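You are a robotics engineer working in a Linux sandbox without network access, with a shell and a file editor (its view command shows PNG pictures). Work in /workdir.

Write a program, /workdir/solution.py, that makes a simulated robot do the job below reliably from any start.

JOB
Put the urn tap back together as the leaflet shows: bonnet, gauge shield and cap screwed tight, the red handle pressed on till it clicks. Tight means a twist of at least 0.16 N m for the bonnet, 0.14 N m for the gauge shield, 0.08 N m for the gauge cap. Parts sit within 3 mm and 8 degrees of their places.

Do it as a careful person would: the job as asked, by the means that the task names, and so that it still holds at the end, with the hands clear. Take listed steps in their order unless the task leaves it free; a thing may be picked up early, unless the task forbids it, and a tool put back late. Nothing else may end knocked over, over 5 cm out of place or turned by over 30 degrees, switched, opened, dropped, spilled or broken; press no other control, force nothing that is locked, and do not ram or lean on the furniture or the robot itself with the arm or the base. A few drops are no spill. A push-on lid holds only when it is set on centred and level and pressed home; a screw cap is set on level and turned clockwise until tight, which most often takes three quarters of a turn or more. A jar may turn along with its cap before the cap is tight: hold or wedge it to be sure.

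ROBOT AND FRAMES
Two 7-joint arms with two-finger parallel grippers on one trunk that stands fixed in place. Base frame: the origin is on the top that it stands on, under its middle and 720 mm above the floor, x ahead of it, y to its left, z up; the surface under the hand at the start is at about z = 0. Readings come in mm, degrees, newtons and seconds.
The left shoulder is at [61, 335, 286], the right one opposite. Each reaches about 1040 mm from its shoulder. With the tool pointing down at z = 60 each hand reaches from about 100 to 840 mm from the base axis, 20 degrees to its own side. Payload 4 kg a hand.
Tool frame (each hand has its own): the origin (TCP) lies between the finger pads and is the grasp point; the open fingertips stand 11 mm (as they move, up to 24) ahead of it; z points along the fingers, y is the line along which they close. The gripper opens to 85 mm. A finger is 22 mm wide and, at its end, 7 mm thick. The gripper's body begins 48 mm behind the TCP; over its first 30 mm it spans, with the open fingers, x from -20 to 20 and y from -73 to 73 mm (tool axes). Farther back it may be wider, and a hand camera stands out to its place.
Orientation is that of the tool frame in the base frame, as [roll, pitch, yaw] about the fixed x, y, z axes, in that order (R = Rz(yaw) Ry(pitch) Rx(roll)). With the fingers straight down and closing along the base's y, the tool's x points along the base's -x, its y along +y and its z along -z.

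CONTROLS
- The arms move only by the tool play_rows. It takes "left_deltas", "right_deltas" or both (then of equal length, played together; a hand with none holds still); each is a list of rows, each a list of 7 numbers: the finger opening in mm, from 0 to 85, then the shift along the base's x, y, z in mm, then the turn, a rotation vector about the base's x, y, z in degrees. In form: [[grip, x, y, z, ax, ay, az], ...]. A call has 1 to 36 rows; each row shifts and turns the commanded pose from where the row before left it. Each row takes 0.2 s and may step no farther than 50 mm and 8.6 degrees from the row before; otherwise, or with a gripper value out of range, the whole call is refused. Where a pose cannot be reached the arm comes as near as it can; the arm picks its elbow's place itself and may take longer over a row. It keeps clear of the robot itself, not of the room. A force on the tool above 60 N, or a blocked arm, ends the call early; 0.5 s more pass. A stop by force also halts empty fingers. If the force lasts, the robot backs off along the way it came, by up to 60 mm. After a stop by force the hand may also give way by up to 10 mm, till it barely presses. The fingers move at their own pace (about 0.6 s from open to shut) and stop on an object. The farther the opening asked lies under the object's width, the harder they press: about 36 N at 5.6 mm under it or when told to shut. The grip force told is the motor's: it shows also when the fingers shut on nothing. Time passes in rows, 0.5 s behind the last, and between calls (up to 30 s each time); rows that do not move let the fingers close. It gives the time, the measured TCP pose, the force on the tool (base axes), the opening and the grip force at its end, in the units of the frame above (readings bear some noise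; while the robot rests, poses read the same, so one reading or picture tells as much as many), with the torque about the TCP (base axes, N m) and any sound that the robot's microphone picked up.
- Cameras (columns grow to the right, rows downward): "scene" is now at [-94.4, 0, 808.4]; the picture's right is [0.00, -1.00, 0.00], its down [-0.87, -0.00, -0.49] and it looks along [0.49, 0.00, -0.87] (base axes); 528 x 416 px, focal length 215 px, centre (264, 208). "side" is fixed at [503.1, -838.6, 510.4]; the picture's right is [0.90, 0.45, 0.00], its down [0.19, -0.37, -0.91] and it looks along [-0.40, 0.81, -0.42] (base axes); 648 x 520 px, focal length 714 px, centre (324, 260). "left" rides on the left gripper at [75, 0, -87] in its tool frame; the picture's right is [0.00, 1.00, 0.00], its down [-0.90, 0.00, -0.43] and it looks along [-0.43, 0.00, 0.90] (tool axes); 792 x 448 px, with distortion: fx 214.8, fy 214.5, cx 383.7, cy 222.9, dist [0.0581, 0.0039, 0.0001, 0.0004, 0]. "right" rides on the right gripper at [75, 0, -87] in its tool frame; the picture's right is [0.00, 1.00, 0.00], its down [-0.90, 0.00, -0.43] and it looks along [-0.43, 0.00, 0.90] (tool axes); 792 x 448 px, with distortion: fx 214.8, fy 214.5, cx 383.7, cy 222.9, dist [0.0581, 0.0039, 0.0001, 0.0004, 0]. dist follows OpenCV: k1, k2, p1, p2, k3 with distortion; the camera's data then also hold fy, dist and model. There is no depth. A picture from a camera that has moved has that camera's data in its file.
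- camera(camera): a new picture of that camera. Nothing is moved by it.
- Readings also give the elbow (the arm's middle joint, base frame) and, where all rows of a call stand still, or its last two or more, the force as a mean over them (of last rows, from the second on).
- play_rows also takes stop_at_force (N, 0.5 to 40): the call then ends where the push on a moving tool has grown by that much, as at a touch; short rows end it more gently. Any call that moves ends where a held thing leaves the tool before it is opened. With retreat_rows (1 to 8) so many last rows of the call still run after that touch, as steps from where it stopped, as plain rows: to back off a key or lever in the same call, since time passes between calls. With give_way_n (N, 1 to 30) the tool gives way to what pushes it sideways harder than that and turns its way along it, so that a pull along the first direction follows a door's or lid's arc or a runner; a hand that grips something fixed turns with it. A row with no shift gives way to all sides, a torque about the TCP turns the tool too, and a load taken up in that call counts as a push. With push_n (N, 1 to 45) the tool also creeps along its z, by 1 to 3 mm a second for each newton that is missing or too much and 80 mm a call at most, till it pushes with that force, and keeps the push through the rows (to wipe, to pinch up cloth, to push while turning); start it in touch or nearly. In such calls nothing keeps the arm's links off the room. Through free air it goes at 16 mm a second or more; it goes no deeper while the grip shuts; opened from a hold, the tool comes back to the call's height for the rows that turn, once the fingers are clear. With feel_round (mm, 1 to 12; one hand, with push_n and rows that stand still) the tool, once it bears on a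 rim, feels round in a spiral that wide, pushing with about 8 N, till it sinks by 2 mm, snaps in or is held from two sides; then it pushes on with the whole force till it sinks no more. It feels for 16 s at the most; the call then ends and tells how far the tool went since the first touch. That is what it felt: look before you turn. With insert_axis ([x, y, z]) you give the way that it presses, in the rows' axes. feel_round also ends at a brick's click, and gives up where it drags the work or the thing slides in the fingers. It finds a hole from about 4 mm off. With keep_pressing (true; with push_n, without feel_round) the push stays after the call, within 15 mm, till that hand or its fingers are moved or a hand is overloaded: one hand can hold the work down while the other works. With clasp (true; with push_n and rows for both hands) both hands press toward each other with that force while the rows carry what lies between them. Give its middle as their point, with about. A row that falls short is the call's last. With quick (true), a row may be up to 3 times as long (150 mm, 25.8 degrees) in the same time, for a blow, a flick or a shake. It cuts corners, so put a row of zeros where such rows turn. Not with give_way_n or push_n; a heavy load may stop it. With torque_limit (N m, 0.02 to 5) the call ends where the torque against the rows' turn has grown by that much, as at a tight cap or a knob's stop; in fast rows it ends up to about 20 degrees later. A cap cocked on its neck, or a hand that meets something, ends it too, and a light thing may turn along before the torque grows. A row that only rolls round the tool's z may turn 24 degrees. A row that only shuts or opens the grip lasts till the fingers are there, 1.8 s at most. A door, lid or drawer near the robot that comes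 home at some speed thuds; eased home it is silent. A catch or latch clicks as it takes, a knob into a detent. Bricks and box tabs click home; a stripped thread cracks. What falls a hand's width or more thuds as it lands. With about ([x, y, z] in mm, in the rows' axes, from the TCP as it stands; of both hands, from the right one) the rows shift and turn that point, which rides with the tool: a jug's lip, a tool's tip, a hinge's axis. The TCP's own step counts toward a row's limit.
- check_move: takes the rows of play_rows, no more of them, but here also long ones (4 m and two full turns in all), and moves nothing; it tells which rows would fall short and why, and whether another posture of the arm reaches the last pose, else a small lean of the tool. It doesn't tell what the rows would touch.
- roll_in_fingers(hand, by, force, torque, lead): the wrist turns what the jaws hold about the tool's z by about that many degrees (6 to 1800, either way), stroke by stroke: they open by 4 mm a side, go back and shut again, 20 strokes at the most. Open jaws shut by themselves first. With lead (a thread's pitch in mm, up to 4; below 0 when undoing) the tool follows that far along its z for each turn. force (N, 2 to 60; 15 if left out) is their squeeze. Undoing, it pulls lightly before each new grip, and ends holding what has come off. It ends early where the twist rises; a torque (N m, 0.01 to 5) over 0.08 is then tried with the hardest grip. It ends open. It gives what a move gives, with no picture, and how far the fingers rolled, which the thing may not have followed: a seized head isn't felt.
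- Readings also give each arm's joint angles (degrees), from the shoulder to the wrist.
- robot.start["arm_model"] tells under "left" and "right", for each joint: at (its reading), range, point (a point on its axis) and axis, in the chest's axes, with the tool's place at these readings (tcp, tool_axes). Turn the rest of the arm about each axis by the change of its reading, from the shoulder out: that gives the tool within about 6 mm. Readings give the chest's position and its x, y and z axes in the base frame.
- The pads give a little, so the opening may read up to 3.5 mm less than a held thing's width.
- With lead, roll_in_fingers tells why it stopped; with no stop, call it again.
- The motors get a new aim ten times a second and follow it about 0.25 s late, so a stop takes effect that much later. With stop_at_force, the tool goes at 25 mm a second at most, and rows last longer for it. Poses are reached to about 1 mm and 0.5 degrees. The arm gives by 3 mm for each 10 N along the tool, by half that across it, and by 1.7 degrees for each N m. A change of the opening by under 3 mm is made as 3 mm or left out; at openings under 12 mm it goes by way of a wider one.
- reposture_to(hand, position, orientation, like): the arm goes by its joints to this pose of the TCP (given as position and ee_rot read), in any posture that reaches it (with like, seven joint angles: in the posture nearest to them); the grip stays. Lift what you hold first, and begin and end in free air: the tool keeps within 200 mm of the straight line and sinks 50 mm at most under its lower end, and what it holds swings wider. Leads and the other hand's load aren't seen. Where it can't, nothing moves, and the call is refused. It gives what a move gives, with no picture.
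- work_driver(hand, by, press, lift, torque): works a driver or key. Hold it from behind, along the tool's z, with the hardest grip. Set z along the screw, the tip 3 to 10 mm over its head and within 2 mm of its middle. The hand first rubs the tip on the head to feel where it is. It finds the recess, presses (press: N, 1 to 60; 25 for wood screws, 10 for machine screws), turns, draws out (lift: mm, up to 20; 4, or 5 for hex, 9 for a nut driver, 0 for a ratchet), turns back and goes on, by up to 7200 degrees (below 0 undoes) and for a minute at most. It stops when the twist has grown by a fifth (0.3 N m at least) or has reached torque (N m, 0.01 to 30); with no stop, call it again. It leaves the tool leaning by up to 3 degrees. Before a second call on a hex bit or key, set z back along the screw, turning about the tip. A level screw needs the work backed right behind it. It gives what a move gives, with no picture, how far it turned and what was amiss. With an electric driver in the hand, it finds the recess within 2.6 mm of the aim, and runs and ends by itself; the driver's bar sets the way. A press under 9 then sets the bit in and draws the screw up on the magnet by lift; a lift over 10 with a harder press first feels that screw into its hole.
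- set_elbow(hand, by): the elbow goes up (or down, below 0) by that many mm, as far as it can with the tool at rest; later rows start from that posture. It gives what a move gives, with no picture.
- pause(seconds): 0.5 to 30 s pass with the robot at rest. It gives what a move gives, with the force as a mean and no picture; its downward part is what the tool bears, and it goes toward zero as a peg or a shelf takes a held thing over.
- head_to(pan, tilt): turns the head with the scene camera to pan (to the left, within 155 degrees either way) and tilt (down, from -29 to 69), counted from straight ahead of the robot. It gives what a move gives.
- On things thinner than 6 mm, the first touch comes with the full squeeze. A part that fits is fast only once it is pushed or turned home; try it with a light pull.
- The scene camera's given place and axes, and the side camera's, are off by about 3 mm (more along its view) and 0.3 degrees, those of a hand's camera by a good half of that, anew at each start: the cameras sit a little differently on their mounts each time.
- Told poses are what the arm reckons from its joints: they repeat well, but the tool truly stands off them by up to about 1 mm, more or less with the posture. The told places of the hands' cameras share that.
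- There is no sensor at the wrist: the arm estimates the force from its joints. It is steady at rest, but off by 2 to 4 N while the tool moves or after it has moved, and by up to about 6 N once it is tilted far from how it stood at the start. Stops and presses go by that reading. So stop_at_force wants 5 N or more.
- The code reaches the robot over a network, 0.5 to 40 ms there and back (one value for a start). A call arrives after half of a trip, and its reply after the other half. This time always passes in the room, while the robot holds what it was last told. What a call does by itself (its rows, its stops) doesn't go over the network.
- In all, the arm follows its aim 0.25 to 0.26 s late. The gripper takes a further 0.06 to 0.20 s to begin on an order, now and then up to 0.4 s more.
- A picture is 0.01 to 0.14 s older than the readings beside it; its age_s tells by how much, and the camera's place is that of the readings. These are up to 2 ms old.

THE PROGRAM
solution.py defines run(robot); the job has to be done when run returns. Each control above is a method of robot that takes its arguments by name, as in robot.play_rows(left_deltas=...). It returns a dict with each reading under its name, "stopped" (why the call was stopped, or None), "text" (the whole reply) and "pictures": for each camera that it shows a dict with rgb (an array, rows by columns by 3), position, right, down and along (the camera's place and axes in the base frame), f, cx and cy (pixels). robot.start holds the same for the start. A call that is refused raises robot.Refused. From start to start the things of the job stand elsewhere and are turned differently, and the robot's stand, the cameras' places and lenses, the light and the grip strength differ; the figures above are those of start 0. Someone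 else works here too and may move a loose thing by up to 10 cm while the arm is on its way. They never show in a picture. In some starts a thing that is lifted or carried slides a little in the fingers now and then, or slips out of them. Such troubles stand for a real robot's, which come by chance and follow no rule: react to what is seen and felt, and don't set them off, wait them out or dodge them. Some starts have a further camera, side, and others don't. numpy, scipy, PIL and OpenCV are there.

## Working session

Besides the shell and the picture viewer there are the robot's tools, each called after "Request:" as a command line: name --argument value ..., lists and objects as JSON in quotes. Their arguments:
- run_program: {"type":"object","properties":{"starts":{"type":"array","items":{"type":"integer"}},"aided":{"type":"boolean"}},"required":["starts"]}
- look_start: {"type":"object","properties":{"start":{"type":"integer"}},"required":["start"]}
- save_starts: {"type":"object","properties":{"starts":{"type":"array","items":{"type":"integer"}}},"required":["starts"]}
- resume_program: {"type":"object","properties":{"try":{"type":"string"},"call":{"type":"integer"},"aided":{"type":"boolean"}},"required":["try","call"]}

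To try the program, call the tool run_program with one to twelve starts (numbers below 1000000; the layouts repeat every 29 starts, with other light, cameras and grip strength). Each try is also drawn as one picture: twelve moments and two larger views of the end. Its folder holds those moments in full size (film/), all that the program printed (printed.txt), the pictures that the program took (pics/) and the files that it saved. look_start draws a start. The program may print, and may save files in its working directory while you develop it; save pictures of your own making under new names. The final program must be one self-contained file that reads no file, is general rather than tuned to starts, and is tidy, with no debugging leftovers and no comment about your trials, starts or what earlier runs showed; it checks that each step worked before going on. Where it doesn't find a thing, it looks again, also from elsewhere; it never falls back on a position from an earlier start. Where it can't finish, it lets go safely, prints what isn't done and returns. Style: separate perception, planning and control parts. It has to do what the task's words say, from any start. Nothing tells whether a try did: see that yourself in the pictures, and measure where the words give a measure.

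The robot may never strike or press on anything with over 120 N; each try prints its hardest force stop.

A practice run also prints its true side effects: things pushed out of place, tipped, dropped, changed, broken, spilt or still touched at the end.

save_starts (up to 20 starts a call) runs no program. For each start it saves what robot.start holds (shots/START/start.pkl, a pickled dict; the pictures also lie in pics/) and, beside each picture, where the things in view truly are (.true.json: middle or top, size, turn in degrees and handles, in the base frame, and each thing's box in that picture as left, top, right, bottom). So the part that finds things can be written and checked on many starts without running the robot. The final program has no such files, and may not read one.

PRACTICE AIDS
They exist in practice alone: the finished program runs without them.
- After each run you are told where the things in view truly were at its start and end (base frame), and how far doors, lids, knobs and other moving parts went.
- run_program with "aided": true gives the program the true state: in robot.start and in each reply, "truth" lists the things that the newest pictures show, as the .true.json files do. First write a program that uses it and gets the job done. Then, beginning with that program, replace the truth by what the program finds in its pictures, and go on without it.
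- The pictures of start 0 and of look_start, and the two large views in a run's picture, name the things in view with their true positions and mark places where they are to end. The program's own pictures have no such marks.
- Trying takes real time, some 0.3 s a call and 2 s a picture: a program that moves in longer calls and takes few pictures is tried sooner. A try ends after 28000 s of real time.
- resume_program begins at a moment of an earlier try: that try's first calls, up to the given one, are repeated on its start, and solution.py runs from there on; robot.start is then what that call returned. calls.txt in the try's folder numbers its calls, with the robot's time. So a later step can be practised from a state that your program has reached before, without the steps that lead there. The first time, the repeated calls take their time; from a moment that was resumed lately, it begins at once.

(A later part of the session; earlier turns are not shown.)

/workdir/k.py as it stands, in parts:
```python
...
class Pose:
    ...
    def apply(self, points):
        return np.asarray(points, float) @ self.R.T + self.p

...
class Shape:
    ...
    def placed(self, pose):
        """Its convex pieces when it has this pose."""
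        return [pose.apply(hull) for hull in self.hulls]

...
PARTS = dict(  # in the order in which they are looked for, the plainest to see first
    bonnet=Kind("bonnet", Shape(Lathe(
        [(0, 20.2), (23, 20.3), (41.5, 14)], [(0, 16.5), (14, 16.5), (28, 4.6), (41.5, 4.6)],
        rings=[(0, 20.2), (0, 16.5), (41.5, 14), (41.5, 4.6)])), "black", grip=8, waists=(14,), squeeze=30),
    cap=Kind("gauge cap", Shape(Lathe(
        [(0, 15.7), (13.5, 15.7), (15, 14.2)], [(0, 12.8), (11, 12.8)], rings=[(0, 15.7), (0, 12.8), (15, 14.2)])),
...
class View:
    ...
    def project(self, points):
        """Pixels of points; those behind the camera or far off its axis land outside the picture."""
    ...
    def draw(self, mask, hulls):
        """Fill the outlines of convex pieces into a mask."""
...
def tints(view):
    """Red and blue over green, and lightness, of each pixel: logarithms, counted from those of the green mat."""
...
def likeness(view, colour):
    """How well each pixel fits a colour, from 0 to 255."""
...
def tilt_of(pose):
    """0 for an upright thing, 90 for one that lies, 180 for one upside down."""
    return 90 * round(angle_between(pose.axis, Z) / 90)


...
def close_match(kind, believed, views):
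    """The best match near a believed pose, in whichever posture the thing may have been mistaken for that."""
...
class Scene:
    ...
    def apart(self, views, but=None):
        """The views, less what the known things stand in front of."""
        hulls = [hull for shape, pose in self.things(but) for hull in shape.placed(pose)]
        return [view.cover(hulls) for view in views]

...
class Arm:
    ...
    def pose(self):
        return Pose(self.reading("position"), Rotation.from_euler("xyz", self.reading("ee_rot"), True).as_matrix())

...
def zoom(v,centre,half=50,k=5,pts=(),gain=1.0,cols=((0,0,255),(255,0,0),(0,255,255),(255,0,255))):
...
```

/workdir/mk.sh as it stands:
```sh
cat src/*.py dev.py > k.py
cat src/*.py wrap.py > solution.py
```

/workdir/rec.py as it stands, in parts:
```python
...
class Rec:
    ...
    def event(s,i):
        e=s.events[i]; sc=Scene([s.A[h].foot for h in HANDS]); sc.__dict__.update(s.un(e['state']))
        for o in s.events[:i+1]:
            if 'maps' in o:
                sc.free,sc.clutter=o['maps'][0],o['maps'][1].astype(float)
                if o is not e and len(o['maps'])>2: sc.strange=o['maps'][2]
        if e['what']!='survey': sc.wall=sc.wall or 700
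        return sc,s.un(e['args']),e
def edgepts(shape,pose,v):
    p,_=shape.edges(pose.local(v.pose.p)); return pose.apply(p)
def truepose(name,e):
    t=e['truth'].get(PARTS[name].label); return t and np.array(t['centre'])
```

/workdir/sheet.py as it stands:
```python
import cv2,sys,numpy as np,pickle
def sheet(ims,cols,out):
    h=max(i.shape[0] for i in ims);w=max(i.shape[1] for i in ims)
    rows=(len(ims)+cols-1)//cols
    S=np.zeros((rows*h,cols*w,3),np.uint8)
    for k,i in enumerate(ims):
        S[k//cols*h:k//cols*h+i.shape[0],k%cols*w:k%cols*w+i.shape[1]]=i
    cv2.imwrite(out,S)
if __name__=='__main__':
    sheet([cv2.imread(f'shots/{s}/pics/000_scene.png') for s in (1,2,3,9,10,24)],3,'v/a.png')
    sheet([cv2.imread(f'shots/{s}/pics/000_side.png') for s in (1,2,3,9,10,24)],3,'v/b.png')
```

```bash
cd /workdir && f=runs/050_start10/trace.txt; n=$(grep -n "93 N" $f | head -1 | cut -d: -f1); sed -n "$((n-40)),$((n+25))p" $f | grep -v check_move | cut -c1-210; ls runs/050_start10 runs/050_start10/film; cat wrap.py | head -80
```

```text
925 1601.6 l play (1, array([ 0.1,  0.3, -1.7])) {'stop_at_force': 6.0} -> [228.8 -79.3 128. ] F [-1.   0.3  1.1] w 12.3 16.9 q [64, 30, -6, 103, 5, 47, -26]   
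926 1602.3 l play (1, array([ 0. ,  0.3, -1.2])) {'stop_at_force': 6.0} -> [228.9 -79.1 126.9] F [-0.9  0.1  1.5] w 12.3 16.9 q [64, 30, -6, 103, 5, 47, -26]   
927 1603.0 l play (1, array([ 0. ,  0.2, -1.6])) {'stop_at_force': 6.0} -> [228.9 -78.3 125.3] F [-1.  -0.2  0.9] w 12.3 17.5 q [64, 30, -6, 103, 5, 46, -26]   
928 1603.7 l play (1, array([ 0. , -0.3, -1.5])) {'stop_at_force': 6.0} -> [229.2 -78.6 124.4] F [-0.8 -0.4  1. ] w 12.3 17.2 q [64, 30, -6, 103, 5, 46, -26]   
929 1604.4 l play (1, array([-0.2, -0.1, -2.1])) {'stop_at_force': 6.0} -> [228.  -78.9 121.9] F [-0.5 -0.9  0.8] w 12.3 17.2 q [64, 31, -6, 103, 5, 46, -26]   
930 1605.2 l play (1, array([ 0.5,  0.1, -1.1])) {'stop_at_force': 6.0} -> [229.4 -78.8 120.7] F [-0.7 -1.   0.6] w 12.3 17.0 q [64, 31, -6, 103, 5, 46, -26]   
931 1606.1 l play (2, array([-0.6,  0.1,  9.1]))  -> [228.7 -78.6 130.1] F [-0.4  0.1  0.1] w 12.3 17.0 q [64, 30, -6, 103, 5, 47, -26]   
932 1606.8 l play (1, array([ 0. ,  0. , -1.8])) {'stop_at_force': 6.0} -> [229.  -78.8 128.2] F [-0.1  0.   0.7] w 12.3 16.7 q [64, 30, -6, 103, 5, 47, -26]   
933 1607.5 l play (1, array([ 0. ,  0. , -1.4])) {'stop_at_force': 6.0} -> [228.9 -78.8 127. ] F [-0.1  0.4  0.7] w 12.3 17.1 q [64, 30, -6, 103, 5, 47, -26]   
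934 1608.2 l play (1, array([ 0. ,  0. , -1.7])) {'stop_at_force': 6.0} -> [228.6 -78.6 124.7] F [-0.5  0.2  1.2] w 12.3 17.3 q [64, 30, -6, 103, 5, 46, -26]   
935 1608.9 l play (1, array([ 0. ,  0. , -0.9])) {'stop_at_force': 6.0} -> [228.8 -78.5 123.9] F [-0.2  0.2  1.2] w 12.3 17.2 q [64, 30, -6, 103, 5, 46, -26]   
936 1609.7 l play (1, array([ 0. ,  0. , -1.6])) {'stop_at_force': 6.0} -> [228.7 -78.4 122.4] F [0.3 0.1 0.9] w 12.3 16.7 q [64, 31, -6, 103, 5, 46, -26]   
937 1610.4 l play (1, array([ 0.1, -0.2, -1.6])) {'stop_at_force': 6.0} -> [228.8 -78.7 121.1] F [-0.1  0.   1.2] w 12.3 17.0 q [64, 31, -6, 103, 5, 46, -26]   
938 1611.3 l play (2, array([0. , 0. , 8.7]))  -> [228.7 -78.5 129.8] F [-0.4 -0.5  0.3] w 12.3 17.1 q [64, 30, -6, 103, 5, 47, -26]   
939 1612.0 l play (1, array([ 0. ,  0. , -1.5])) {'stop_at_force': 6.0} -> [229.  -78.7 127.7] F [-0.4 -0.7  0.6] w 12.3 16.7 q [64, 30, -6, 103, 5, 47, -26]   
940 1612.7 l play (1, array([ 0. ,  0. , -0.9])) {'stop_at_force': 6.0} -> [228.8 -78.8 126.8] F [-0.3 -0.7  0.6] w 12.3 16.6 q [64, 30, -6, 103, 5, 47, -26]   
941 1613.4 l play (1, array([ 0. ,  0. , -1.5])) {'stop_at_force': 6.0} -> [228.6 -78.8 125.4] F [-0.4 -0.4  0.5] w 12.3 16.9 q [64, 30, -6, 103, 5, 47, -26]   
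942 1614.2 l play (1, array([ 0. ,  0. , -1.6])) {'stop_at_force': 6.0} -> [228.8 -79.  124.2] F [-0.1 -0.2  0.5] w 12.3 16.8 q [64, 30, -6, 103, 5, 46, -26]   
943 1614.9 l play (1, array([ 0. ,  0. , -1.9])) {'stop_at_force': 6.0} -> [228.7 -78.8 121.7] F [ 0.4 -0.1  0.8] w 12.3 17.3 q [64, 31, -6, 103, 5, 46, -26]   
944 1615.6 l play (1, array([ 0. ,  0. , -0.9])) {'stop_at_force': 6.0} -> [228.8 -78.8 121. ] F [ 0.9 -0.1  0.8] w 12.3 16.4 q [64, 31, -6, 103, 5, 46, -26]   
945 1617.5 l play (7, array([ 0. ,  0. , -6.4])) {'stop_at_force': 6.0} -> [229.  -78.8 114.9] F [ 0.9 -0.6  1.1] w 12.3 17.3 q [64, 31, -6, 104, 5, 45, -26]   
946 1617.5 PIC 161 left
946 1617.5 E110 SIGHT_LOAD 0.1s seal slid False 0.57 0.56 held [ 0.4  0.  27.9] ax [  0.3  -0.  -57.3] | [229.5 -79.2  91. ] tilt 0 yaw 44 TRUE [229.0, -80.0, 92.0] tilt 1 (n946)
947 1618.5 l play (1, array([0., 0., 0.]))  -> [229.  -78.8 114.9] F [ 0.8 -0.7  1.2] w 22.0 0.0 q [64, 31, -6, 104, 5, 45, -26]   
948 1619.5 l play (2, array([ 0. ,  0. , 14.6]))  -> [228.6 -78.4 129.8] F [ 0.4 -0.1  0.8] w 22.0 0.0 q [64, 30, -6, 103, 5, 47, -26]   
948 1619.5 >> inspect 
949 1621.0 l play (1, array([0., 0., 0.]))  -> [228.6 -78.4 129.3] F [ 0.4 -0.1  0.9] w 26.0 0.1 q [64, 30, -6, 103, 5, 47, -26]   
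951 1621.7 l play (1, array([0.6, 0.4, 0. ]))  -> [230.  -78.7 129.1] F [0.5 0.2 0.8] w 26.0 0.0 q [63, 30, -6, 102, 4, 48, -26]   
952 1622.8 l play (3, array([ 0. ,  0. , 17.2]))  -> [229.3 -78.6 146.6] F [-0.6  0.4  0.8] w 26.0 0.1 q [63, 29, -6, 101, 4, 51, -26]   
953 1622.8 PIC 162 left
954 1625.0 l play (8, array([-52.5,  53.6,  30. ]))  -> [176.6 -24.6 176.8] F [ 0.9 -1.3  0.3] w 26.0 0.0 q [66, 18, -8, 111, 4, 51, -30]   
955 1625.0 PIC 163 left
955 1625.0 E111 SIGHT_FITTED 0.0s seal True | [229.4 -79.   70.5] tilt 0 yaw -91 TRUE [230.0, -79.0, 70.0] tilt 0 (n955)
955 1625.0 >> assemble =================== tube
957 1629.9 l play (4, array([ 0.,  0., 53.]))  -> [177.1 -24.4 229.7] F [ 0.5 -0.2  0.4] w 26.0 0.0 q [65, 14, -9, 106, 3, 60, -29]   
958 1631.8 l play (6, array([135.8,  67.9,   0. ]))  -> [313.3  43.2 230.3] F [ 0.  -0.3 -0.3] w 26.0 0.1 q [39, 16, -5, 103, -6, 62, 15]   
959 1633.9 l play (8, array([   0. ,    0. , -102.7]))  -> [312.4  43.  126.9] F [-1.1 -0.1  0.6] w 26.0 0.0 q [40, 25, -4, 113, -7, 44, 18]   
959 1633.9 >> take left cost 11.2 lean 7
960 1633.9 PIC 164 left
960 1633.9 E112 SIGHT 0.1s tube [282.   64.4   6.7] tilt 90 yaw -57 TRUE [282.0, 64.0, 7.0] tilt 90 (n960)
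961 1638.0 l play (27, array([ -18.4,  -11.9, -186.3]))  -> [315.6  43.2  83.5] F [ 1.5 -0.6  1.8] w 26.0 0.1 q [49, 40, -33, 116, 60, 60, -66] stopped in row 7 (left hand): the force on the tool passed its lim
961 1638.0 !! TROUBLE in take stopped in row 7 (left hand): the force on the tool passed its limit at 93 N (the readings are from after the stop); the commanded pose is now the measured one
961 1638.0 !! TROUBLE in assemble stopped in row 7 (left hand): the force on the tool passed its limit at 93 N (the readings are from after the stop); the commanded pose is now the measured one
961 1638.0 >> recover 
962 1638.7 l play (1, array([0., 0., 0.]))  -> [315.4  43.2  83.6] F [ 1.8 -0.1  2.6] w 26.0 0.1 q [49, 41, -32, 116, 60, 61, -67]   
963 1639.8 l play (3, array([-19.1, -12.2,  38.9]))  -> [303.6  40.1 118.1] F [15.7 11.7 -8. ] w 24.1 0.1 q [51, 37, -34, 114, 55, 66, -64]   
964 1641.3 l play (5, array([ 7.1,  9.1, -4.3])) {'stop_at_force': 6.0} -> [305.7  42.1 116.6] F [ 5.3  3.3 -0.9] w 25.2 0.0 q [50, 37, -34, 114, 55, 65, -63]   
964 1641.3 !! TROUBLE in recover the hand is held back on its way
964 1641.3 >> recover 
965 1642.0 l play (1, array([0., 0., 0.]))  -> [305.7  42.2 116.6] F [ 5.2  3.4 -1. ] w 25.2 0.1 q [50, 37, -34, 114, 55, 65, -63]   
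965 1642.0 >> assemble =================== tube
967 1646.9 l play (4, array([-21.6,  24.3,   0. ]))  -> [280.7  64.8 118. ] F [ 0.  -0.5  1.4] w 26.0 0.0 q [14, 31, -51, 120, 37, 46, -31]   
968 1647.8 l play (2, array([0. , 0. , 8.2]))  -> [281.6  64.8 126.5] F [-0.3 -0.2  1. ] w 26.0 0.1 q [13, 31, -52, 119, 35, 47, -30]   
968 1647.8 >> take left cost 11.6 lean 0
969 1647.8 PIC 165 left
969 1647.8 E113 SIGHT 0.1s tube [282.5  64.7   6.8] tilt 90 yaw -57 TRUE [282.0, 64.0, 7.0] tilt 90 (n969)
970 1649.6 l play (6, array([  0.5,   0.3, -54.9]))  -> [282.1  65.2  71.2] F [0.  0.1 0.3] w 26.0 0.0 q [19, 36, -44, 123, 43, 38, -37]   
971 1649.6 PIC 166 left
971 1649.6 E114 SIGHT 0.2s tube [281.7  64.2   5.9] tilt 90 yaw -56 TRUE [282.0, 64.0, 7.0] tilt 90 (n971)
972 1650.6 l play (1, array([-0.8, -0.5, -1. ]))  -> [281.9  64.4  70.1] F [-0.1 -0.1  0.3] w 26.0 0.0 q [19, 36, -44, 123, 43, 38, -38]   
973 1654.1 l play (15, array([  0.,   0., -45.])) {'stop_at_force': 6.0} -> [281.9  64.8  25.4] F [ 0.7 -0.2  0.5] w 26.0 0.1 q [25, 41, -35, 125, 51, 30, -44]   
974 1655.0 l play (1, array([0., 0., 0.]))  -> [281.8  64.8  25.3] F [ 0.7 -0.2  0.5] w 13.7 20.4 q [25, 41, -35, 125, 51, 30, -44]   
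975 1656.3 l play (4, array([0., 0., 0.]))  -> [281.8  64.8  25.3] F [ 0.6 -0.2  0.5] w 13.7 19.4 q [25, 41, -35, 125, 51, 30, -44]   
976 1657.1 l play (1, array([0., 0., 4.]))  -> [281.4  64.9  29.4] F [ 0.3  0.2 -0.4] w 13.7 19.9 q [24, 41, -37, 125, 51, 31, -44]   
977 1658.4 l play (4, array([ 0.,  0., 45.]))  -> [281.2  64.7  74.7] F [ 0.3 -1.  -0.7] w 13.7 20.0 q [19, 36, -44, 123, 43, 38, -37]   
977 1658.4 >> set_down 
runs/050_start10:
calls.txt
film
film.png
pics
printed.txt
rec.pkl
recpics000.pkl
recpics050.pkl
recpics100.pkl
recpics150.pkl
recpics200.pkl
recpics250.pkl
recpics300.pkl
recpics350.pkl
recpics400.pkl
recpics450.pkl
solution.py
trace.txt

runs/050_start10/film:
00_0s.png
01_100s.png
02_228s.png
03_460s.png
04_904s.png
05_1274s.png
06_1742s.png
07_2391s.png
08_3282s.png
09_3830s.png
10_4480s.png
11_4973s.png


# ---------------- development wrapper (not part of the final program)
import pickle as _pk, time as _tm, traceback as _tb, threading as _th
np.set_printoptions(precision=1, suppress=True, linewidth=220)
_LONG = dict(cup='seat cup', stem='valve stem', spring='valve spring', bonnet='bonnet', handle='tap handle', seal='gauge seal',
             tube='sight tube', shield='gauge shield', cap='gauge cap')
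_D = SimpleNamespace(out=None, pics=[], events=[], truth={}, n=0, t=0.0, depth=0, start=None)


def _say(*a):
    print('%3d %6.1f' % (_D.n, _D.t), *a, file=_D.out, flush=True)


class _Proxy:
    def __init__(s, robot):
        s._r, s.start, s.Refused = robot, robot.start, robot.Refused

    def __getattr__(s, name):
        def call(**k):
            _D.n += 1
            try:
                r = getattr(s._r, name)(**k)
            except s.Refused as e:
                _say('REFUSED', name, str(e)[:200])
                raise
            for t in r.get('truth') or []:
                _D.truth[t['name']] = dict(t, n=_D.n)
            if name == 'check_move':
                if 'every row is in reach' not in r['text']:
                    _say('check_move NO', r['text'][:160].replace('\n', ' '))
                return r
            _D.t = r.get('t', _D.t)
            if name == 'camera':
                p = dict(r['pictures'][k['camera']])
                r['pictures'][k['camera']]['rgb'] = rgb = np.asarray(p['rgb'], np.uint8)
                p['rgb'] = cv2.imencode('.png', rgb)[1]
                _D.pics.append(dict(p, n=_D.n, key=rgb[::50, ::50].tobytes(), truth=r.get('truth')))
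                _say('PIC', len(_D.pics) - 1, k['camera'])
                return r
            h = k.get('hand') or ('left' if 'left_deltas' in k else 'right')
            rows = k.get(h + '_deltas')
            m = __import__('re').search(r'hardest press[^:]*: *([0-9.]+)', r['text'])
            if m and m.group(1) != getattr(_D, 'hard', '0'): _D.hard = m.group(1); _say('HARDEST', _D.hard); print('ARM PRESS', _D.hard, 'at call', _D.n)
            if 'short' in r['text'] or 'reach' in r['text']: _say('TEXT', r['text'][r['text'].find('head pan'):][:400].replace('\n', ' '))
            o = {a: b for a, b in k.items() if not a.endswith('_deltas') and a not in ('hand', 'like', 'position', 'orientation')}
            f = lambda a: np.array(r[h + a])
            _say(h[0], name[:4], (len(rows), np.sum(rows, 0)[1:4]) if rows else '', o or '', '->', f('_position'), 'F', f('_wrist_force'),
                 'w', r[h + '_width'], r[h + '_grasp_force'], 'q', np.round(f('_joint angles')).astype(int).tolist(), (r['stopped'] or '')[:90],
                 r.get('heard') or '', r.get('fingers rolled', ''))
            return r
        return call


def _pack(x):
    if isinstance(x, View):
        key = x.rgb[::50, ::50].tobytes()
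        return ('view', next((i for i, p in enumerate(_D.pics) if p['key'] == key), -1), x.pose.p, x.pose.R, cv2.imencode('.png', x.covered)[1])
    if isinstance(x, Pose): return ('pose', x.p, x.R)
    if isinstance(x, Load): return ('load', x.name, _pack(x.pose), x.last_place)
    if isinstance(x, Step): return ('step', x.part)
    if isinstance(x, Kind): return ('kind', x.label)
    if isinstance(x, Match): return ('match', _pack(x.pose), x.score, x.colour)
    if isinstance(x, (list, tuple)): return [_pack(a) for a in x]
    if isinstance(x, dict): return {a: _pack(b) for a, b in x.items()}
    return x


def _desc(name, pose):
    if not pose: return 'none'
    k = PARTS[name]; t = _D.truth.get(_LONG[name])
    s = '%s tilt %.0f yaw %.0f' % (pose.apply(k.middle), angle_between(pose.axis, Z), yaw_of(pose))
    return s + (' TRUE %s tilt %s (n%d)' % (t['centre'], t['tilt'], t['n']) if t else '')


def _trace(cls, name, report):
    inner = getattr(cls, name)
    def outer(self, *a, **k):
        state = _pack({f: getattr(self, f) for f in ('tap', 'block', 'loose', 'fitted', 'ruled_out', 'handled', 'wall')})
        args, t = _pack(a), _tm.process_time()
```

```bash
cd /workdir && sh mk.sh && sed -n 80,200p wrap.py; cat dev.py; grep -A14 "E5 SURVEY" runs/050_start10/trace.txt | cut -c1-200; grep -B3 "E6 SIGHT" runs/050_start10/trace.txt | cut -c1-200
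```

```text
        args, t = _pack(a), _tm.process_time()
        _D.depth += 1
        try:
            r = inner(self, *a, **k)
        finally:
            _D.depth -= 1
        if not _D.depth:
            _D.events.append(dict(what=name, n=_D.n, state=state, args=args, result=_pack(r), truth=dict(_D.truth)))
            if name == 'survey' and self.clutter is not None:
                _D.events[-1]['maps'] = (self.free, self.clutter.clip(-100, 120).round().astype(np.int8), self.strange)
            _say('E%d' % (len(_D.events) - 1), name.upper(), '%.1fs' % (_tm.process_time() - t), report(self, r, *a))
        return r
    setattr(cls, name, outer)


_trace(Scene, 'survey', lambda s, r, *a: 'wall %s tap %s block %s\n' % (s.wall, s.tap and (s.tap.p, round(yaw_of(s.tap), 1)), s.block and s.block.p)
       + '\n'.join('      %s %s' % (n, _desc(n, s.loose.get(n))) for n in PARTS if n not in s.fitted))
_trace(Scene, 'sight', lambda s, r, n, *a: n + ' ' + _desc(n, s.loose.get(n)))
_trace(Scene, 'sight_load', lambda s, r, load, v, tool, *a: '%s slid %s %.2f %.2f held %s ax %s | %s' % (load.name, r, s.dbg[0].score, s.dbg[1].score, load.pose.p, load.pose.axis * 57.3, _desc(load.name, tool @ load.pose)))
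_trace(Scene, 'sight_target', lambda s, r, *a: 'meets %s rests %s tap %s' % (*r, s.tap.p))
for _n in ('sight_fitted',):
    if hasattr(Scene, _n):
        _trace(Scene, _n, lambda s, r, step, *a: '%s %s | %s' % (step.part, r, _desc(step.part, s.fitted.get(step.part) or s.loose.get(step.part))))
_mit = Scene.match_in_tap
def _mit2(s, n, g, *a):
    o = _mit(s, n, g, *a); r = s.dbg; _say('MATCH score %.2f col %.2f off %s | %s' % (r.score, r.colour, r.pose.p - g.p, _desc(n, r.pose))); return o
Scene.match_in_tap = _mit2


def _mark(name, report=lambda *a: ''):
    inner = getattr(Assembler, name)
    def outer(self, *a, **k):
        _say('>>', name, report(*a, **k))
        try:
            return inner(self, *a, **k)
        except Trouble as e:
            _say('!! TROUBLE in', name, e)
            raise
    setattr(Assembler, name, outer)


_mark('assemble', lambda step, *a: '=================== ' + step.part)
_mark('take', lambda n, p, *a: '%s cost %.1f lean %.0f' % (p.hand, p.cost, angle_between(p.poses[3].axis, -Z)))
for _n in ('take_back', 'set_down', 'lower', 'inspect', 'recover', 'survey'):
    _mark(_n, lambda *a, **k: '')
_run = run


def run(robot):
    _D.out = open('trace.txt', 'w')
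    for t in robot.start.get('truth') or []:
        _D.truth[t['name']] = dict(t, n=0)
    try:
        _run(_Proxy(robot))
    except BaseException:
        _say(_tb.format_exc())
        print(_tb.format_exc()[-600:])
    finally:
        print('calls', _D.n, 't', _D.t, 'cpu %.0f' % _tm.process_time())
        for i in range(0, len(_D.pics), 50): _pk.dump(_D.pics[i:i + 50], open('recpics%03d.pkl' % i, 'wb'))
        _pk.dump(dict(events=_D.events, start={k: v for k, v in robot.start.items() if k != 'pictures'}), open('rec.pkl', 'wb'))
import pickle,glob,json,sys,time
from sheet import sheet
np.set_printoptions(precision=2,suppress=True,linewidth=200)
def tri(obs):
    A=np.zeros((3,3));b=np.zeros(3)
    for v,px in obs:
        d=v.rays([px])[0];M=np.eye(3)-np.outer(d,d);A+=M;b+=M@v.pose.p
    p=np.linalg.solve(A,b)
    return p,[np.linalg.norm(v.project(p)-px).round(1) for v,px in obs]
def loadpic(f):
    d=json.load(open(f[:-4]+'.json')); d['rgb']=cv2.imread(f)[:,:,::-1].copy(); return d
def toolpose(r,h): return Pose(np.array(r[h+'_position'],float), Rotation.from_euler('xyz',r[h+'_ee_rot'],degrees=True).as_matrix())
def zoom(v,centre,half=50,k=5,pts=(),gain=1.0,cols=((0,0,255),(255,0,0),(0,255,255),(255,0,255))):
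    c=np.round(v.project(np.array(centre,float)) if len(centre)==3 else centre).astype(int)
    hx,hy=(half,half) if np.isscalar(half) else half
    M=np.array([[k,0,(hx-c[0])*k],[0,k,(hy-c[1])*k]],float)
    im=cv2.warpAffine(cv2.convertScaleAbs(v.rgb[:,:,::-1],alpha=gain),M,(int(2*hx*k),int(2*hy*k)),flags=cv2.INTER_CUBIC)
    for P,col in zip(pts,cols):
        P=np.asarray(P,float)
        if len(P)==0: continue
        for u in (v.project(P) if P.shape[-1]==3 else P).reshape(-1,2):
            u=M@[*u,1]
            if abs(u).max()<5000: cv2.circle(im,(int(u[0]*8),int(u[1]*8)),8,col,-1,cv2.LINE_AA,3)
    return im
def circ(c,r,n=60,R=np.eye(3)):
    a=np.linspace(0,2*np.pi,n,endpoint=False); return np.array(c)+r*np.stack([np.cos(a),np.sin(a),0*a],1)@R.T
def seg(a,b,n=20): return np.linspace(np.array(a,float),np.array(b,float),n)
def boxpts(lo,hi,n=15):
    c=np.array([[x,y,z] for x in (lo[0],hi[0]) for y in (lo[1],hi[1]) for z in (lo[2],hi[2])],float)
    return np.vstack([seg(c[i],c[j],n) for i in range(8) for j in range(i) if bin(i^j).count('1')==1])
from scipy.optimize import least_squares
MOUNT={'left':Pose(np.array([74.5,0.2,-86.7]),Rotation.from_matrix(np.array([[0,1,0],[-.903,0,-.43],[-.43,0,.903]]).T).as_matrix())}
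def delta(v): return Pose(np.array(v[:3],float),Rotation.from_rotvec(np.radians(v[3:6])).as_matrix())
def paramfit(build,x0,views,prior=None,reaches=(5,3,2,1.5,1.5,1.2),verbose=True):
    """build(x,k,eye=None)->(shape,pose,campose); numeric fit with fixed sample topology per round"""
    x=np.array(x0,float)
    def raw(x,k):
        sh,pose,cp=build(x,k); eye=pose.local(cp.p)
        S=[]
        for piece,pp in sh.drawn:
            S.append(rawedges(piece,pp.local(eye),pp))
        p,t=joined(S); return sh,pose,cp,eye,p,t
    for reach in reaches:
        data=[]
        for k,v in enumerate(views):
            sh,pose,cp,eye,p,t=raw(x,k); v.pose=cp
            keep=~sh.hides(p,eye)&v.sees(v.project(pose.apply(p)))
            u,n=v.normals(pose.apply(p[keep]),t[keep]@pose.R.T)
            o,w=v.nearest_edges(u,n,reach); data.append((keep,u+o[:,None]*n,n,np.sqrt(w/(1+(o/max(reach/3,0.35))**2))))
        def res(y):
            R=[]
            for k,v in enumerate(views):
                sh,pose,cp,eye,p,t=raw(y,k); v.pose=cp; keep,u,n,w=data[k]
                R.append(w*((v.project(pose.apply(p[keep]))-u)*n).sum(1))
            if prior is not None: R.append((y-x0)/np.array(prior)*0.8)
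            return np.concatenate(R)
        r=least_squares(res,x,max_nfev=3,method='trf',x_scale='jac'); x=r.x
        res(x)
    if verbose: print('median res',np.median(abs(r.fun)))
    return x,data
def rawedges(piece,eye,pp):
    def ls(a,b,n): 
        return a+(np.arange(n)[:,None]+.5)/n*(b-a),np.tile(unit(b-a),(n,1))
    if isinstance(piece,Block):
        S=[ls(piece.corners[i],piece.corners[i|b],24) for i in range(8) for b in (1,2,4) if not i&b]
    else:
        a=np.linspace(0,2*np.pi,48,endpoint=False)
        S=[(np.column_stack([r*np.cos(a),r*np.sin(a),h+0*a]),np.column_stack([-np.sin(a),np.cos(a),0*a])) for h,r in piece.rings]
        for (h0,r0),(h1,r1) in zip(piece.outline,piece.outline[1:]):
            if piece.sides and h1-h0>0.01:
                c=(r0+(r1-r0)/(h1-h0)*(eye[2]-h0))/max(np.hypot(*eye[:2]),1e-6)
                for s in (-1,1):
                    out=heading(bearing(eye)+s*np.degrees(np.arccos(np.clip(c,-1,1))))
                    k=1 if abs(c)<1 else 0.5
                    S.append(ls(k*r0*out+h0*Z,k*r1*out+h1*Z,12))
    p,t=joined(S); return pp.apply(p),t@pp.R.T
103  166.2 E5 SURVEY 13.5s wall 702.5 tap (array([229.8, -11.2,   0.2]), np.float64(-90.5)) block [284.7 153.5  -0. ]
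      bonnet [133.  135.8  20.5] tilt 0 yaw 0 TRUE [134.0, 136.0, 21.0] tilt 0 (n103)
      cap [ 151.4 -149.7    7.3] tilt 0 yaw -0 TRUE [151.0, -150.0, 8.0] tilt 0 (n103)
      cup [  91.4 -257.8   10.7] tilt 90 yaw -109 TRUE [92.0, -258.0, 11.0] tilt 90 (n103)
      handle [ 32.  154.5   8.1] tilt 99 yaw 128 TRUE [33.0, 154.0, 9.0] tilt 99 (n103)
      seal [ 239.4 -297.4    4.1] tilt 0 yaw -0 TRUE [240.0, -297.0, 4.0] tilt 0 (n103)
      stem [215.2 187.7   6.7] tilt 97 yaw -177 TRUE [216.0, 188.0, 7.0] tilt 97 (n103)
      shield [119.8  19.3  14. ] tilt 93 yaw 134 TRUE [121.0, 21.0, 14.0] tilt 93 (n103)
      spring [ 327.  -352.6    8. ] tilt 0 yaw 0 TRUE [327.0, -353.0, 8.0] tilt 0 (n103)
      tube [285.2 128.7  54. ] tilt 0 yaw -89 TRUE [285.0, 128.0, 54.0] tilt 0 (n103)
104  181.2 l play (1, array([0., 0., 0.]))  -> [300.9 674.8 330.1] F [-0.4 -0.1  0.3] w 45.2 0.0 q [-67, 16, -16, 84, 5, 81, -4]   
106  189.0 l play (36, array([ -96.5, -770.7,    0. ]))  -> [204.7 -96.4 329.7] F [-0.2  0.   0.7] w 45.2 0.2 q [34, 33, -68, 77, 31, 89, 37]   
107  192.7 l play (16, array([   0. ,    0. , -213.5]))  -> [203.9 -96.6 116.2] F [-1.2 -0.6  1.4] w 45.2 0.0 q [37, 46, -58, 100, 45, 60, 24]   
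107  192.7 >> take left cost 1.0 lean 0
108  192.7 PIC 21 left
107  192.7 l play (16, array([   0. ,    0. , -213.5]))  -> [203.9 -96.6 116.2] F [-1.2 -0.6  1.4] w 45.2 0.0 q [37, 46, -58, 100, 45, 60, 24]   
107  192.7 >> take left cost 1.0 lean 0
108  192.7 PIC 21 left
108  192.7 E6 SIGHT 0.8s cap none
```

```bash
cd /workdir && cat > t100.py <<'E'
from rec import *
R=Rec(50,10)
ims=[]
for i in (3,4,6,10,12):
    sc,args,e=R.event(i); name,views=args
    k=PARTS[name]; b=sc.loose.pop(name)
    vs=sc.apart(views[-1:])
    m=close_match(k,b,vs); print(i,b.p,m.pose.p,tilt_of(m.pose),m.score,m.colour,m.edges, truepose(name,e))
    tp=truepose(name,e) if i<10 else m.pose.p
    im=zoom(vs[0],tp,70,3,[edgepts(k.shape,m.pose,vs[0])[::3]])
    v=copy(vs[0]); v.rgb=np.dstack([likeness(v,'yellow'),v.covered*100,v.covered*100]).astype(np.uint8)
    ims.append(np.vstack([im,zoom(v,tp,70,3)]))
    px=np.round(v.project(tp)).astype(int); print(vs[0].rgb[px[1],px[0]], tints(vs[0])[px[1],px[0]])
cv2.imwrite('v/cap10.png',np.hstack(ims))
E
python t100.py
```

```text
3 [ 198.4  -182.88    0.21] [ 198.72 -182.57   -0.2 ] 0 1.03 0.43979869647718833 74 [ 198. -183.    8.]
[255 224 144] [ 0.19 -0.24  0.38]
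4 [ 198.72 -182.57   -0.2 ] [ 201.4  -172.92    0.01] 0 0.06142329437700452 0.0 128 [ 151. -150.    8.]
[98 86 70] [ 0.18  0.   -0.43]
6 [ 151.4  -149.72   -0.16] [ 151.88 -149.52   -0.41] 0 1.03 0.022549019607843137 74 [ 151. -150.    8.]
[248 220 174] [ 0.18 -0.01  0.54]
10 [ 334.22 -464.49    0.15] [ 337.42 -470.13   15.26] 180 0.5624000119430447 0.5297512567735196 171 [ 151. -150.    8.]
[78 83 72] [ 0.07  0.06 -0.31]
12 [ 337.63 -470.4    16.57] [ 338.51 -471.35   15.58] 180 0.5915606872787453 0.7251629552770905 171 [ 151. -150.    8.]
[75 84 72] [ 0.03  0.06 -0.3 ]
```

View /workdir/v/cap10.png

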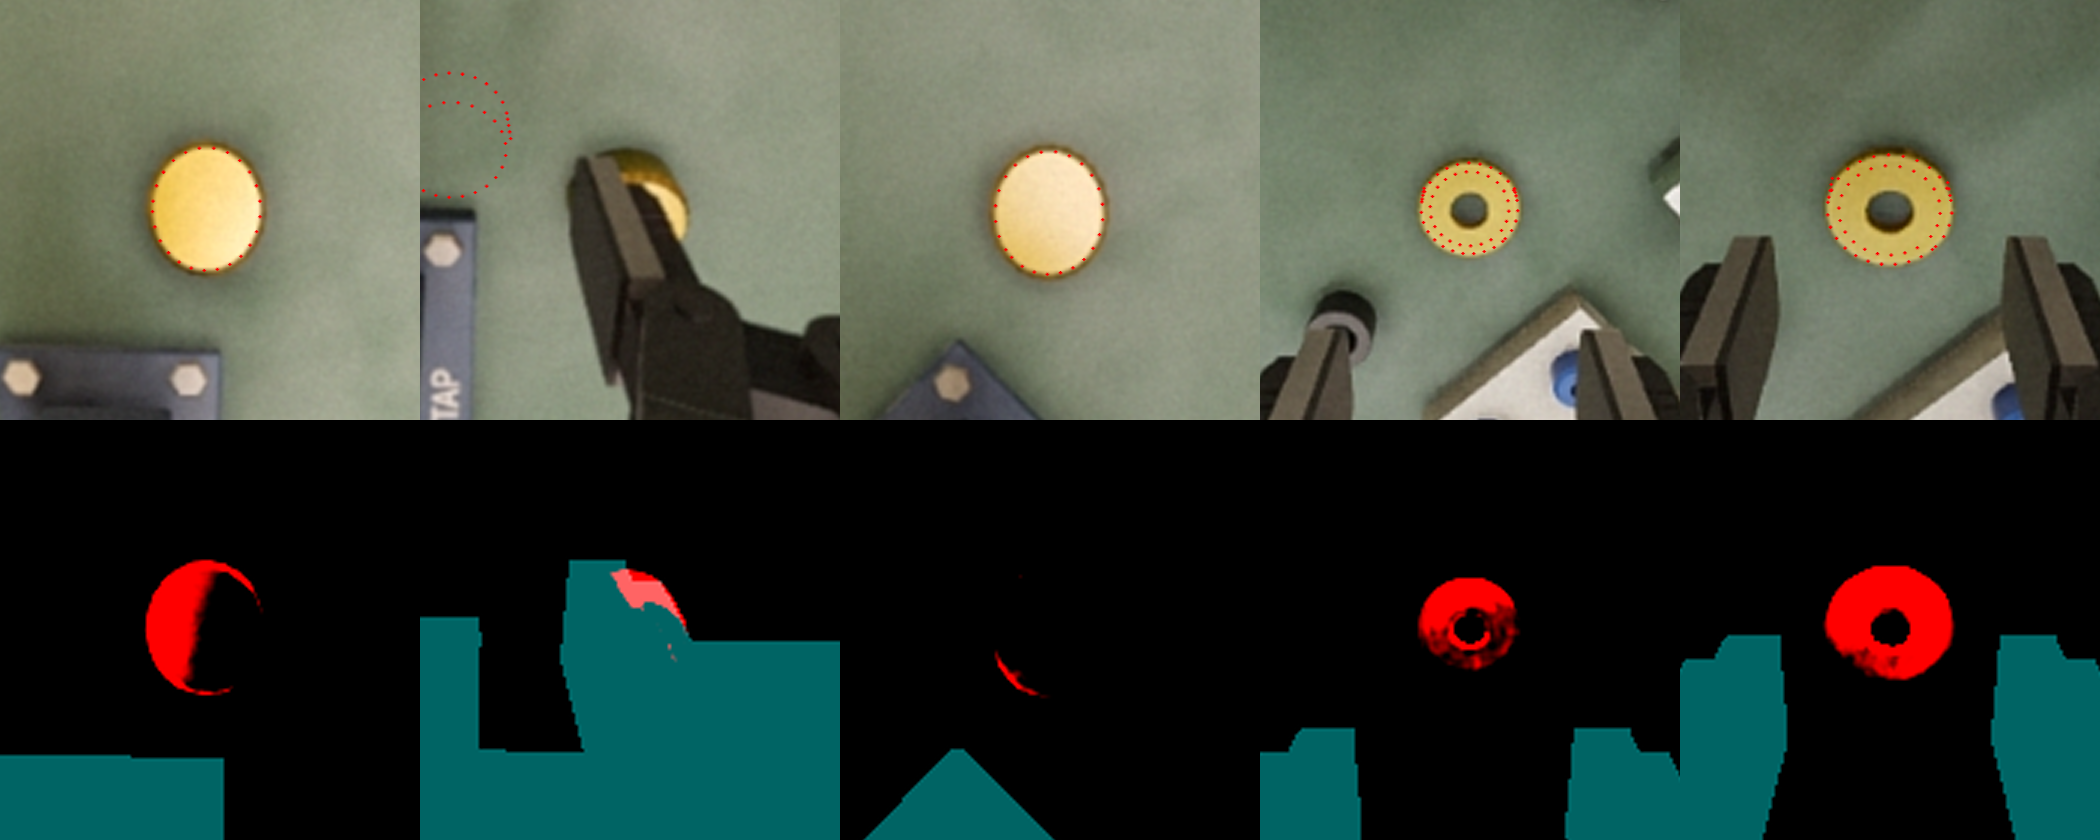

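```bash
cd /workdir && cat > t101.py <<'E'
from rec import *
import os
out=[]
for d in sorted(glob.glob('runs/04[3-9]_start*')+glob.glob('runs/050_start*')):
    if not os.path.exists(d+'/rec.pkl'): continue
    run,st=d[5:8],d.split('start')[1]
    if int(st)%2!=int(sys.argv[1]): continue
    R=Rec(run,st)
    cnt=0
    for i,e in enumerate(R.events):
        if e['what']!='sight' or e['args'][0] not in('cap',): continue
        cnt+=1
        if cnt>24: break
        try: sc,args,e=R.event(i)
        except Exception as x: continue
        name,views=args; k=PARTS[name]; b=sc.loose.pop(name); vs=sc.apart(views[-1:])
        m=close_match(k,b,vs); t=e['truth'].get(k.label)
        if not t: continue
        off=np.linalg.norm(m.pose.apply(k.middle)-t['centre'])
        v=vs[0]; mask=v.draw(np.zeros_like(v.covered),k.shape.placed(m.pose)); dt=cv2.distanceTransform(mask,cv2.DIST_L2,3); core=(dt>0.75*dt.max())&(v.covered==0)
        f=lambda c: likeness(v,c)[core].mean()/255 if core.any() else -1
        print(run,st,i,'tilt',tilt_of(m.pose),t['tilt'],'off %.0f score %.2f col %.2f core y %.2f w %.2f mat %.2f'%(off,m.score,m.colour,f('yellow'),f('white'),f('mat')),flush=True)
E
(timeout 550 python t101.py 0 > o1.txt 2>&1 &) ; timeout 550 python t101.py 1 > o2.txt 2>&1; sleep 5; cat o1.txt o2.txt | awk '{k=$5" "($8>8?"WRONG":"ok"); n[k]++; s[k]=s[k]" "$10"/"$15"/"$17} END{for(k in n) print k, n[k], s[k]}' | cut -c1-1500; grep -h "MATCH" runs/04[3-9]_start*/trace.txt runs/050*/trace.txt | awk '$7<0.06{print $5}' | sort -n | tail -5
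```

```text
180 ok 4  0.75/1.00/0.00 0.87/1.00/0.00 0.77/1.00/0.00 0.85/1.00/0.00
0 WRONG 6  0.06/0.00/0.00 0.42/1.00/0.00 0.33/0.39/0.00 0.40/1.00/0.00 0.33/0.41/0.00 0.03/0.00/0.00
180 WRONG 19  0.56/0.12/0.00 0.55/0.06/0.00 0.59/0.27/0.00 0.45/0.28/0.00 0.54/0.29/0.00 0.46/0.40/0.00 0.56/0.34/0.00 0.43/0.12/0.00 0.45/0.11/0.00 0.38/0.16/0.00 0.43/0.13/0.00 0.60/0.35/0.00 0.55/0.11/0.00 0.55/0.16/0.00 0.56/0.32/0.00 0.36/0.17/0.00 0.43/0.07/0.00 0.39/0.07/0.00 0.49/0.01/0.00
90 ok 4  0.60/1.00/0.00 0.86/1.00/0.00 0.72/1.00/0.00 0.58/1.00/0.00
0 ok 58  1.03/1.00/0.00 0.81/1.00/0.00 0.77/1.00/0.00 0.71/1.00/0.00 1.03/1.00/0.00 1.03/1.00/0.00 0.90/0.00/0.74 1.03/1.00/0.00 0.80/1.00/0.00 1.03/1.00/0.00 0.79/0.83/0.00 1.03/1.00/0.00 0.82/1.00/0.00 1.03/1.00/0.00 0.85/1.00/0.00 1.03/1.00/0.00 0.89/0.90/0.00 1.03/1.00/0.00 0.85/0.00/0.53 1.03/0.13/0.00 1.03/0.00/0.94 1.03/0.00/0.96 1.03/0.00/1.00 1.03/1.00/0.00 0.90/1.00/0.00 1.03/1.00/0.00 1.01/0.00/0.31 1.03/0.00/0.49 0.98/1.00/0.00 1.03/0.62/0.00 0.94/1.00/0.00 1.02/0.00/0.00 1.03/0.94/0.00 1.03/0.79/0.00 0.95/0.81/0.00 1.03/0.00/0.11 0.79/1.00/0.00 1.03/0.88/0.00 1.03/0.00/0.55 1.03/0.00/0.80 0.93/0.94/0.00 1.03/1.00/0.00 1.01/0.01/0.00 0.72/1.00/0.00 1.03/1.00/0.00 1.01/0.00/0.02 1.03/0.27/0.00 0.91/1.00/0.00 0.73/1.00/0.00 0.78/1.00/0.00 1.03/1.00/0.00 1.03/0.94/0.00 1.03/1.00/0.00 0.91/0.00/0.13 1.03/1.00/0.00 0.87/1.00/0.00 1.03/1.00/0.00 0.91/1.00/0.00
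0.37
0.38
0.39
0.43
0.45
```

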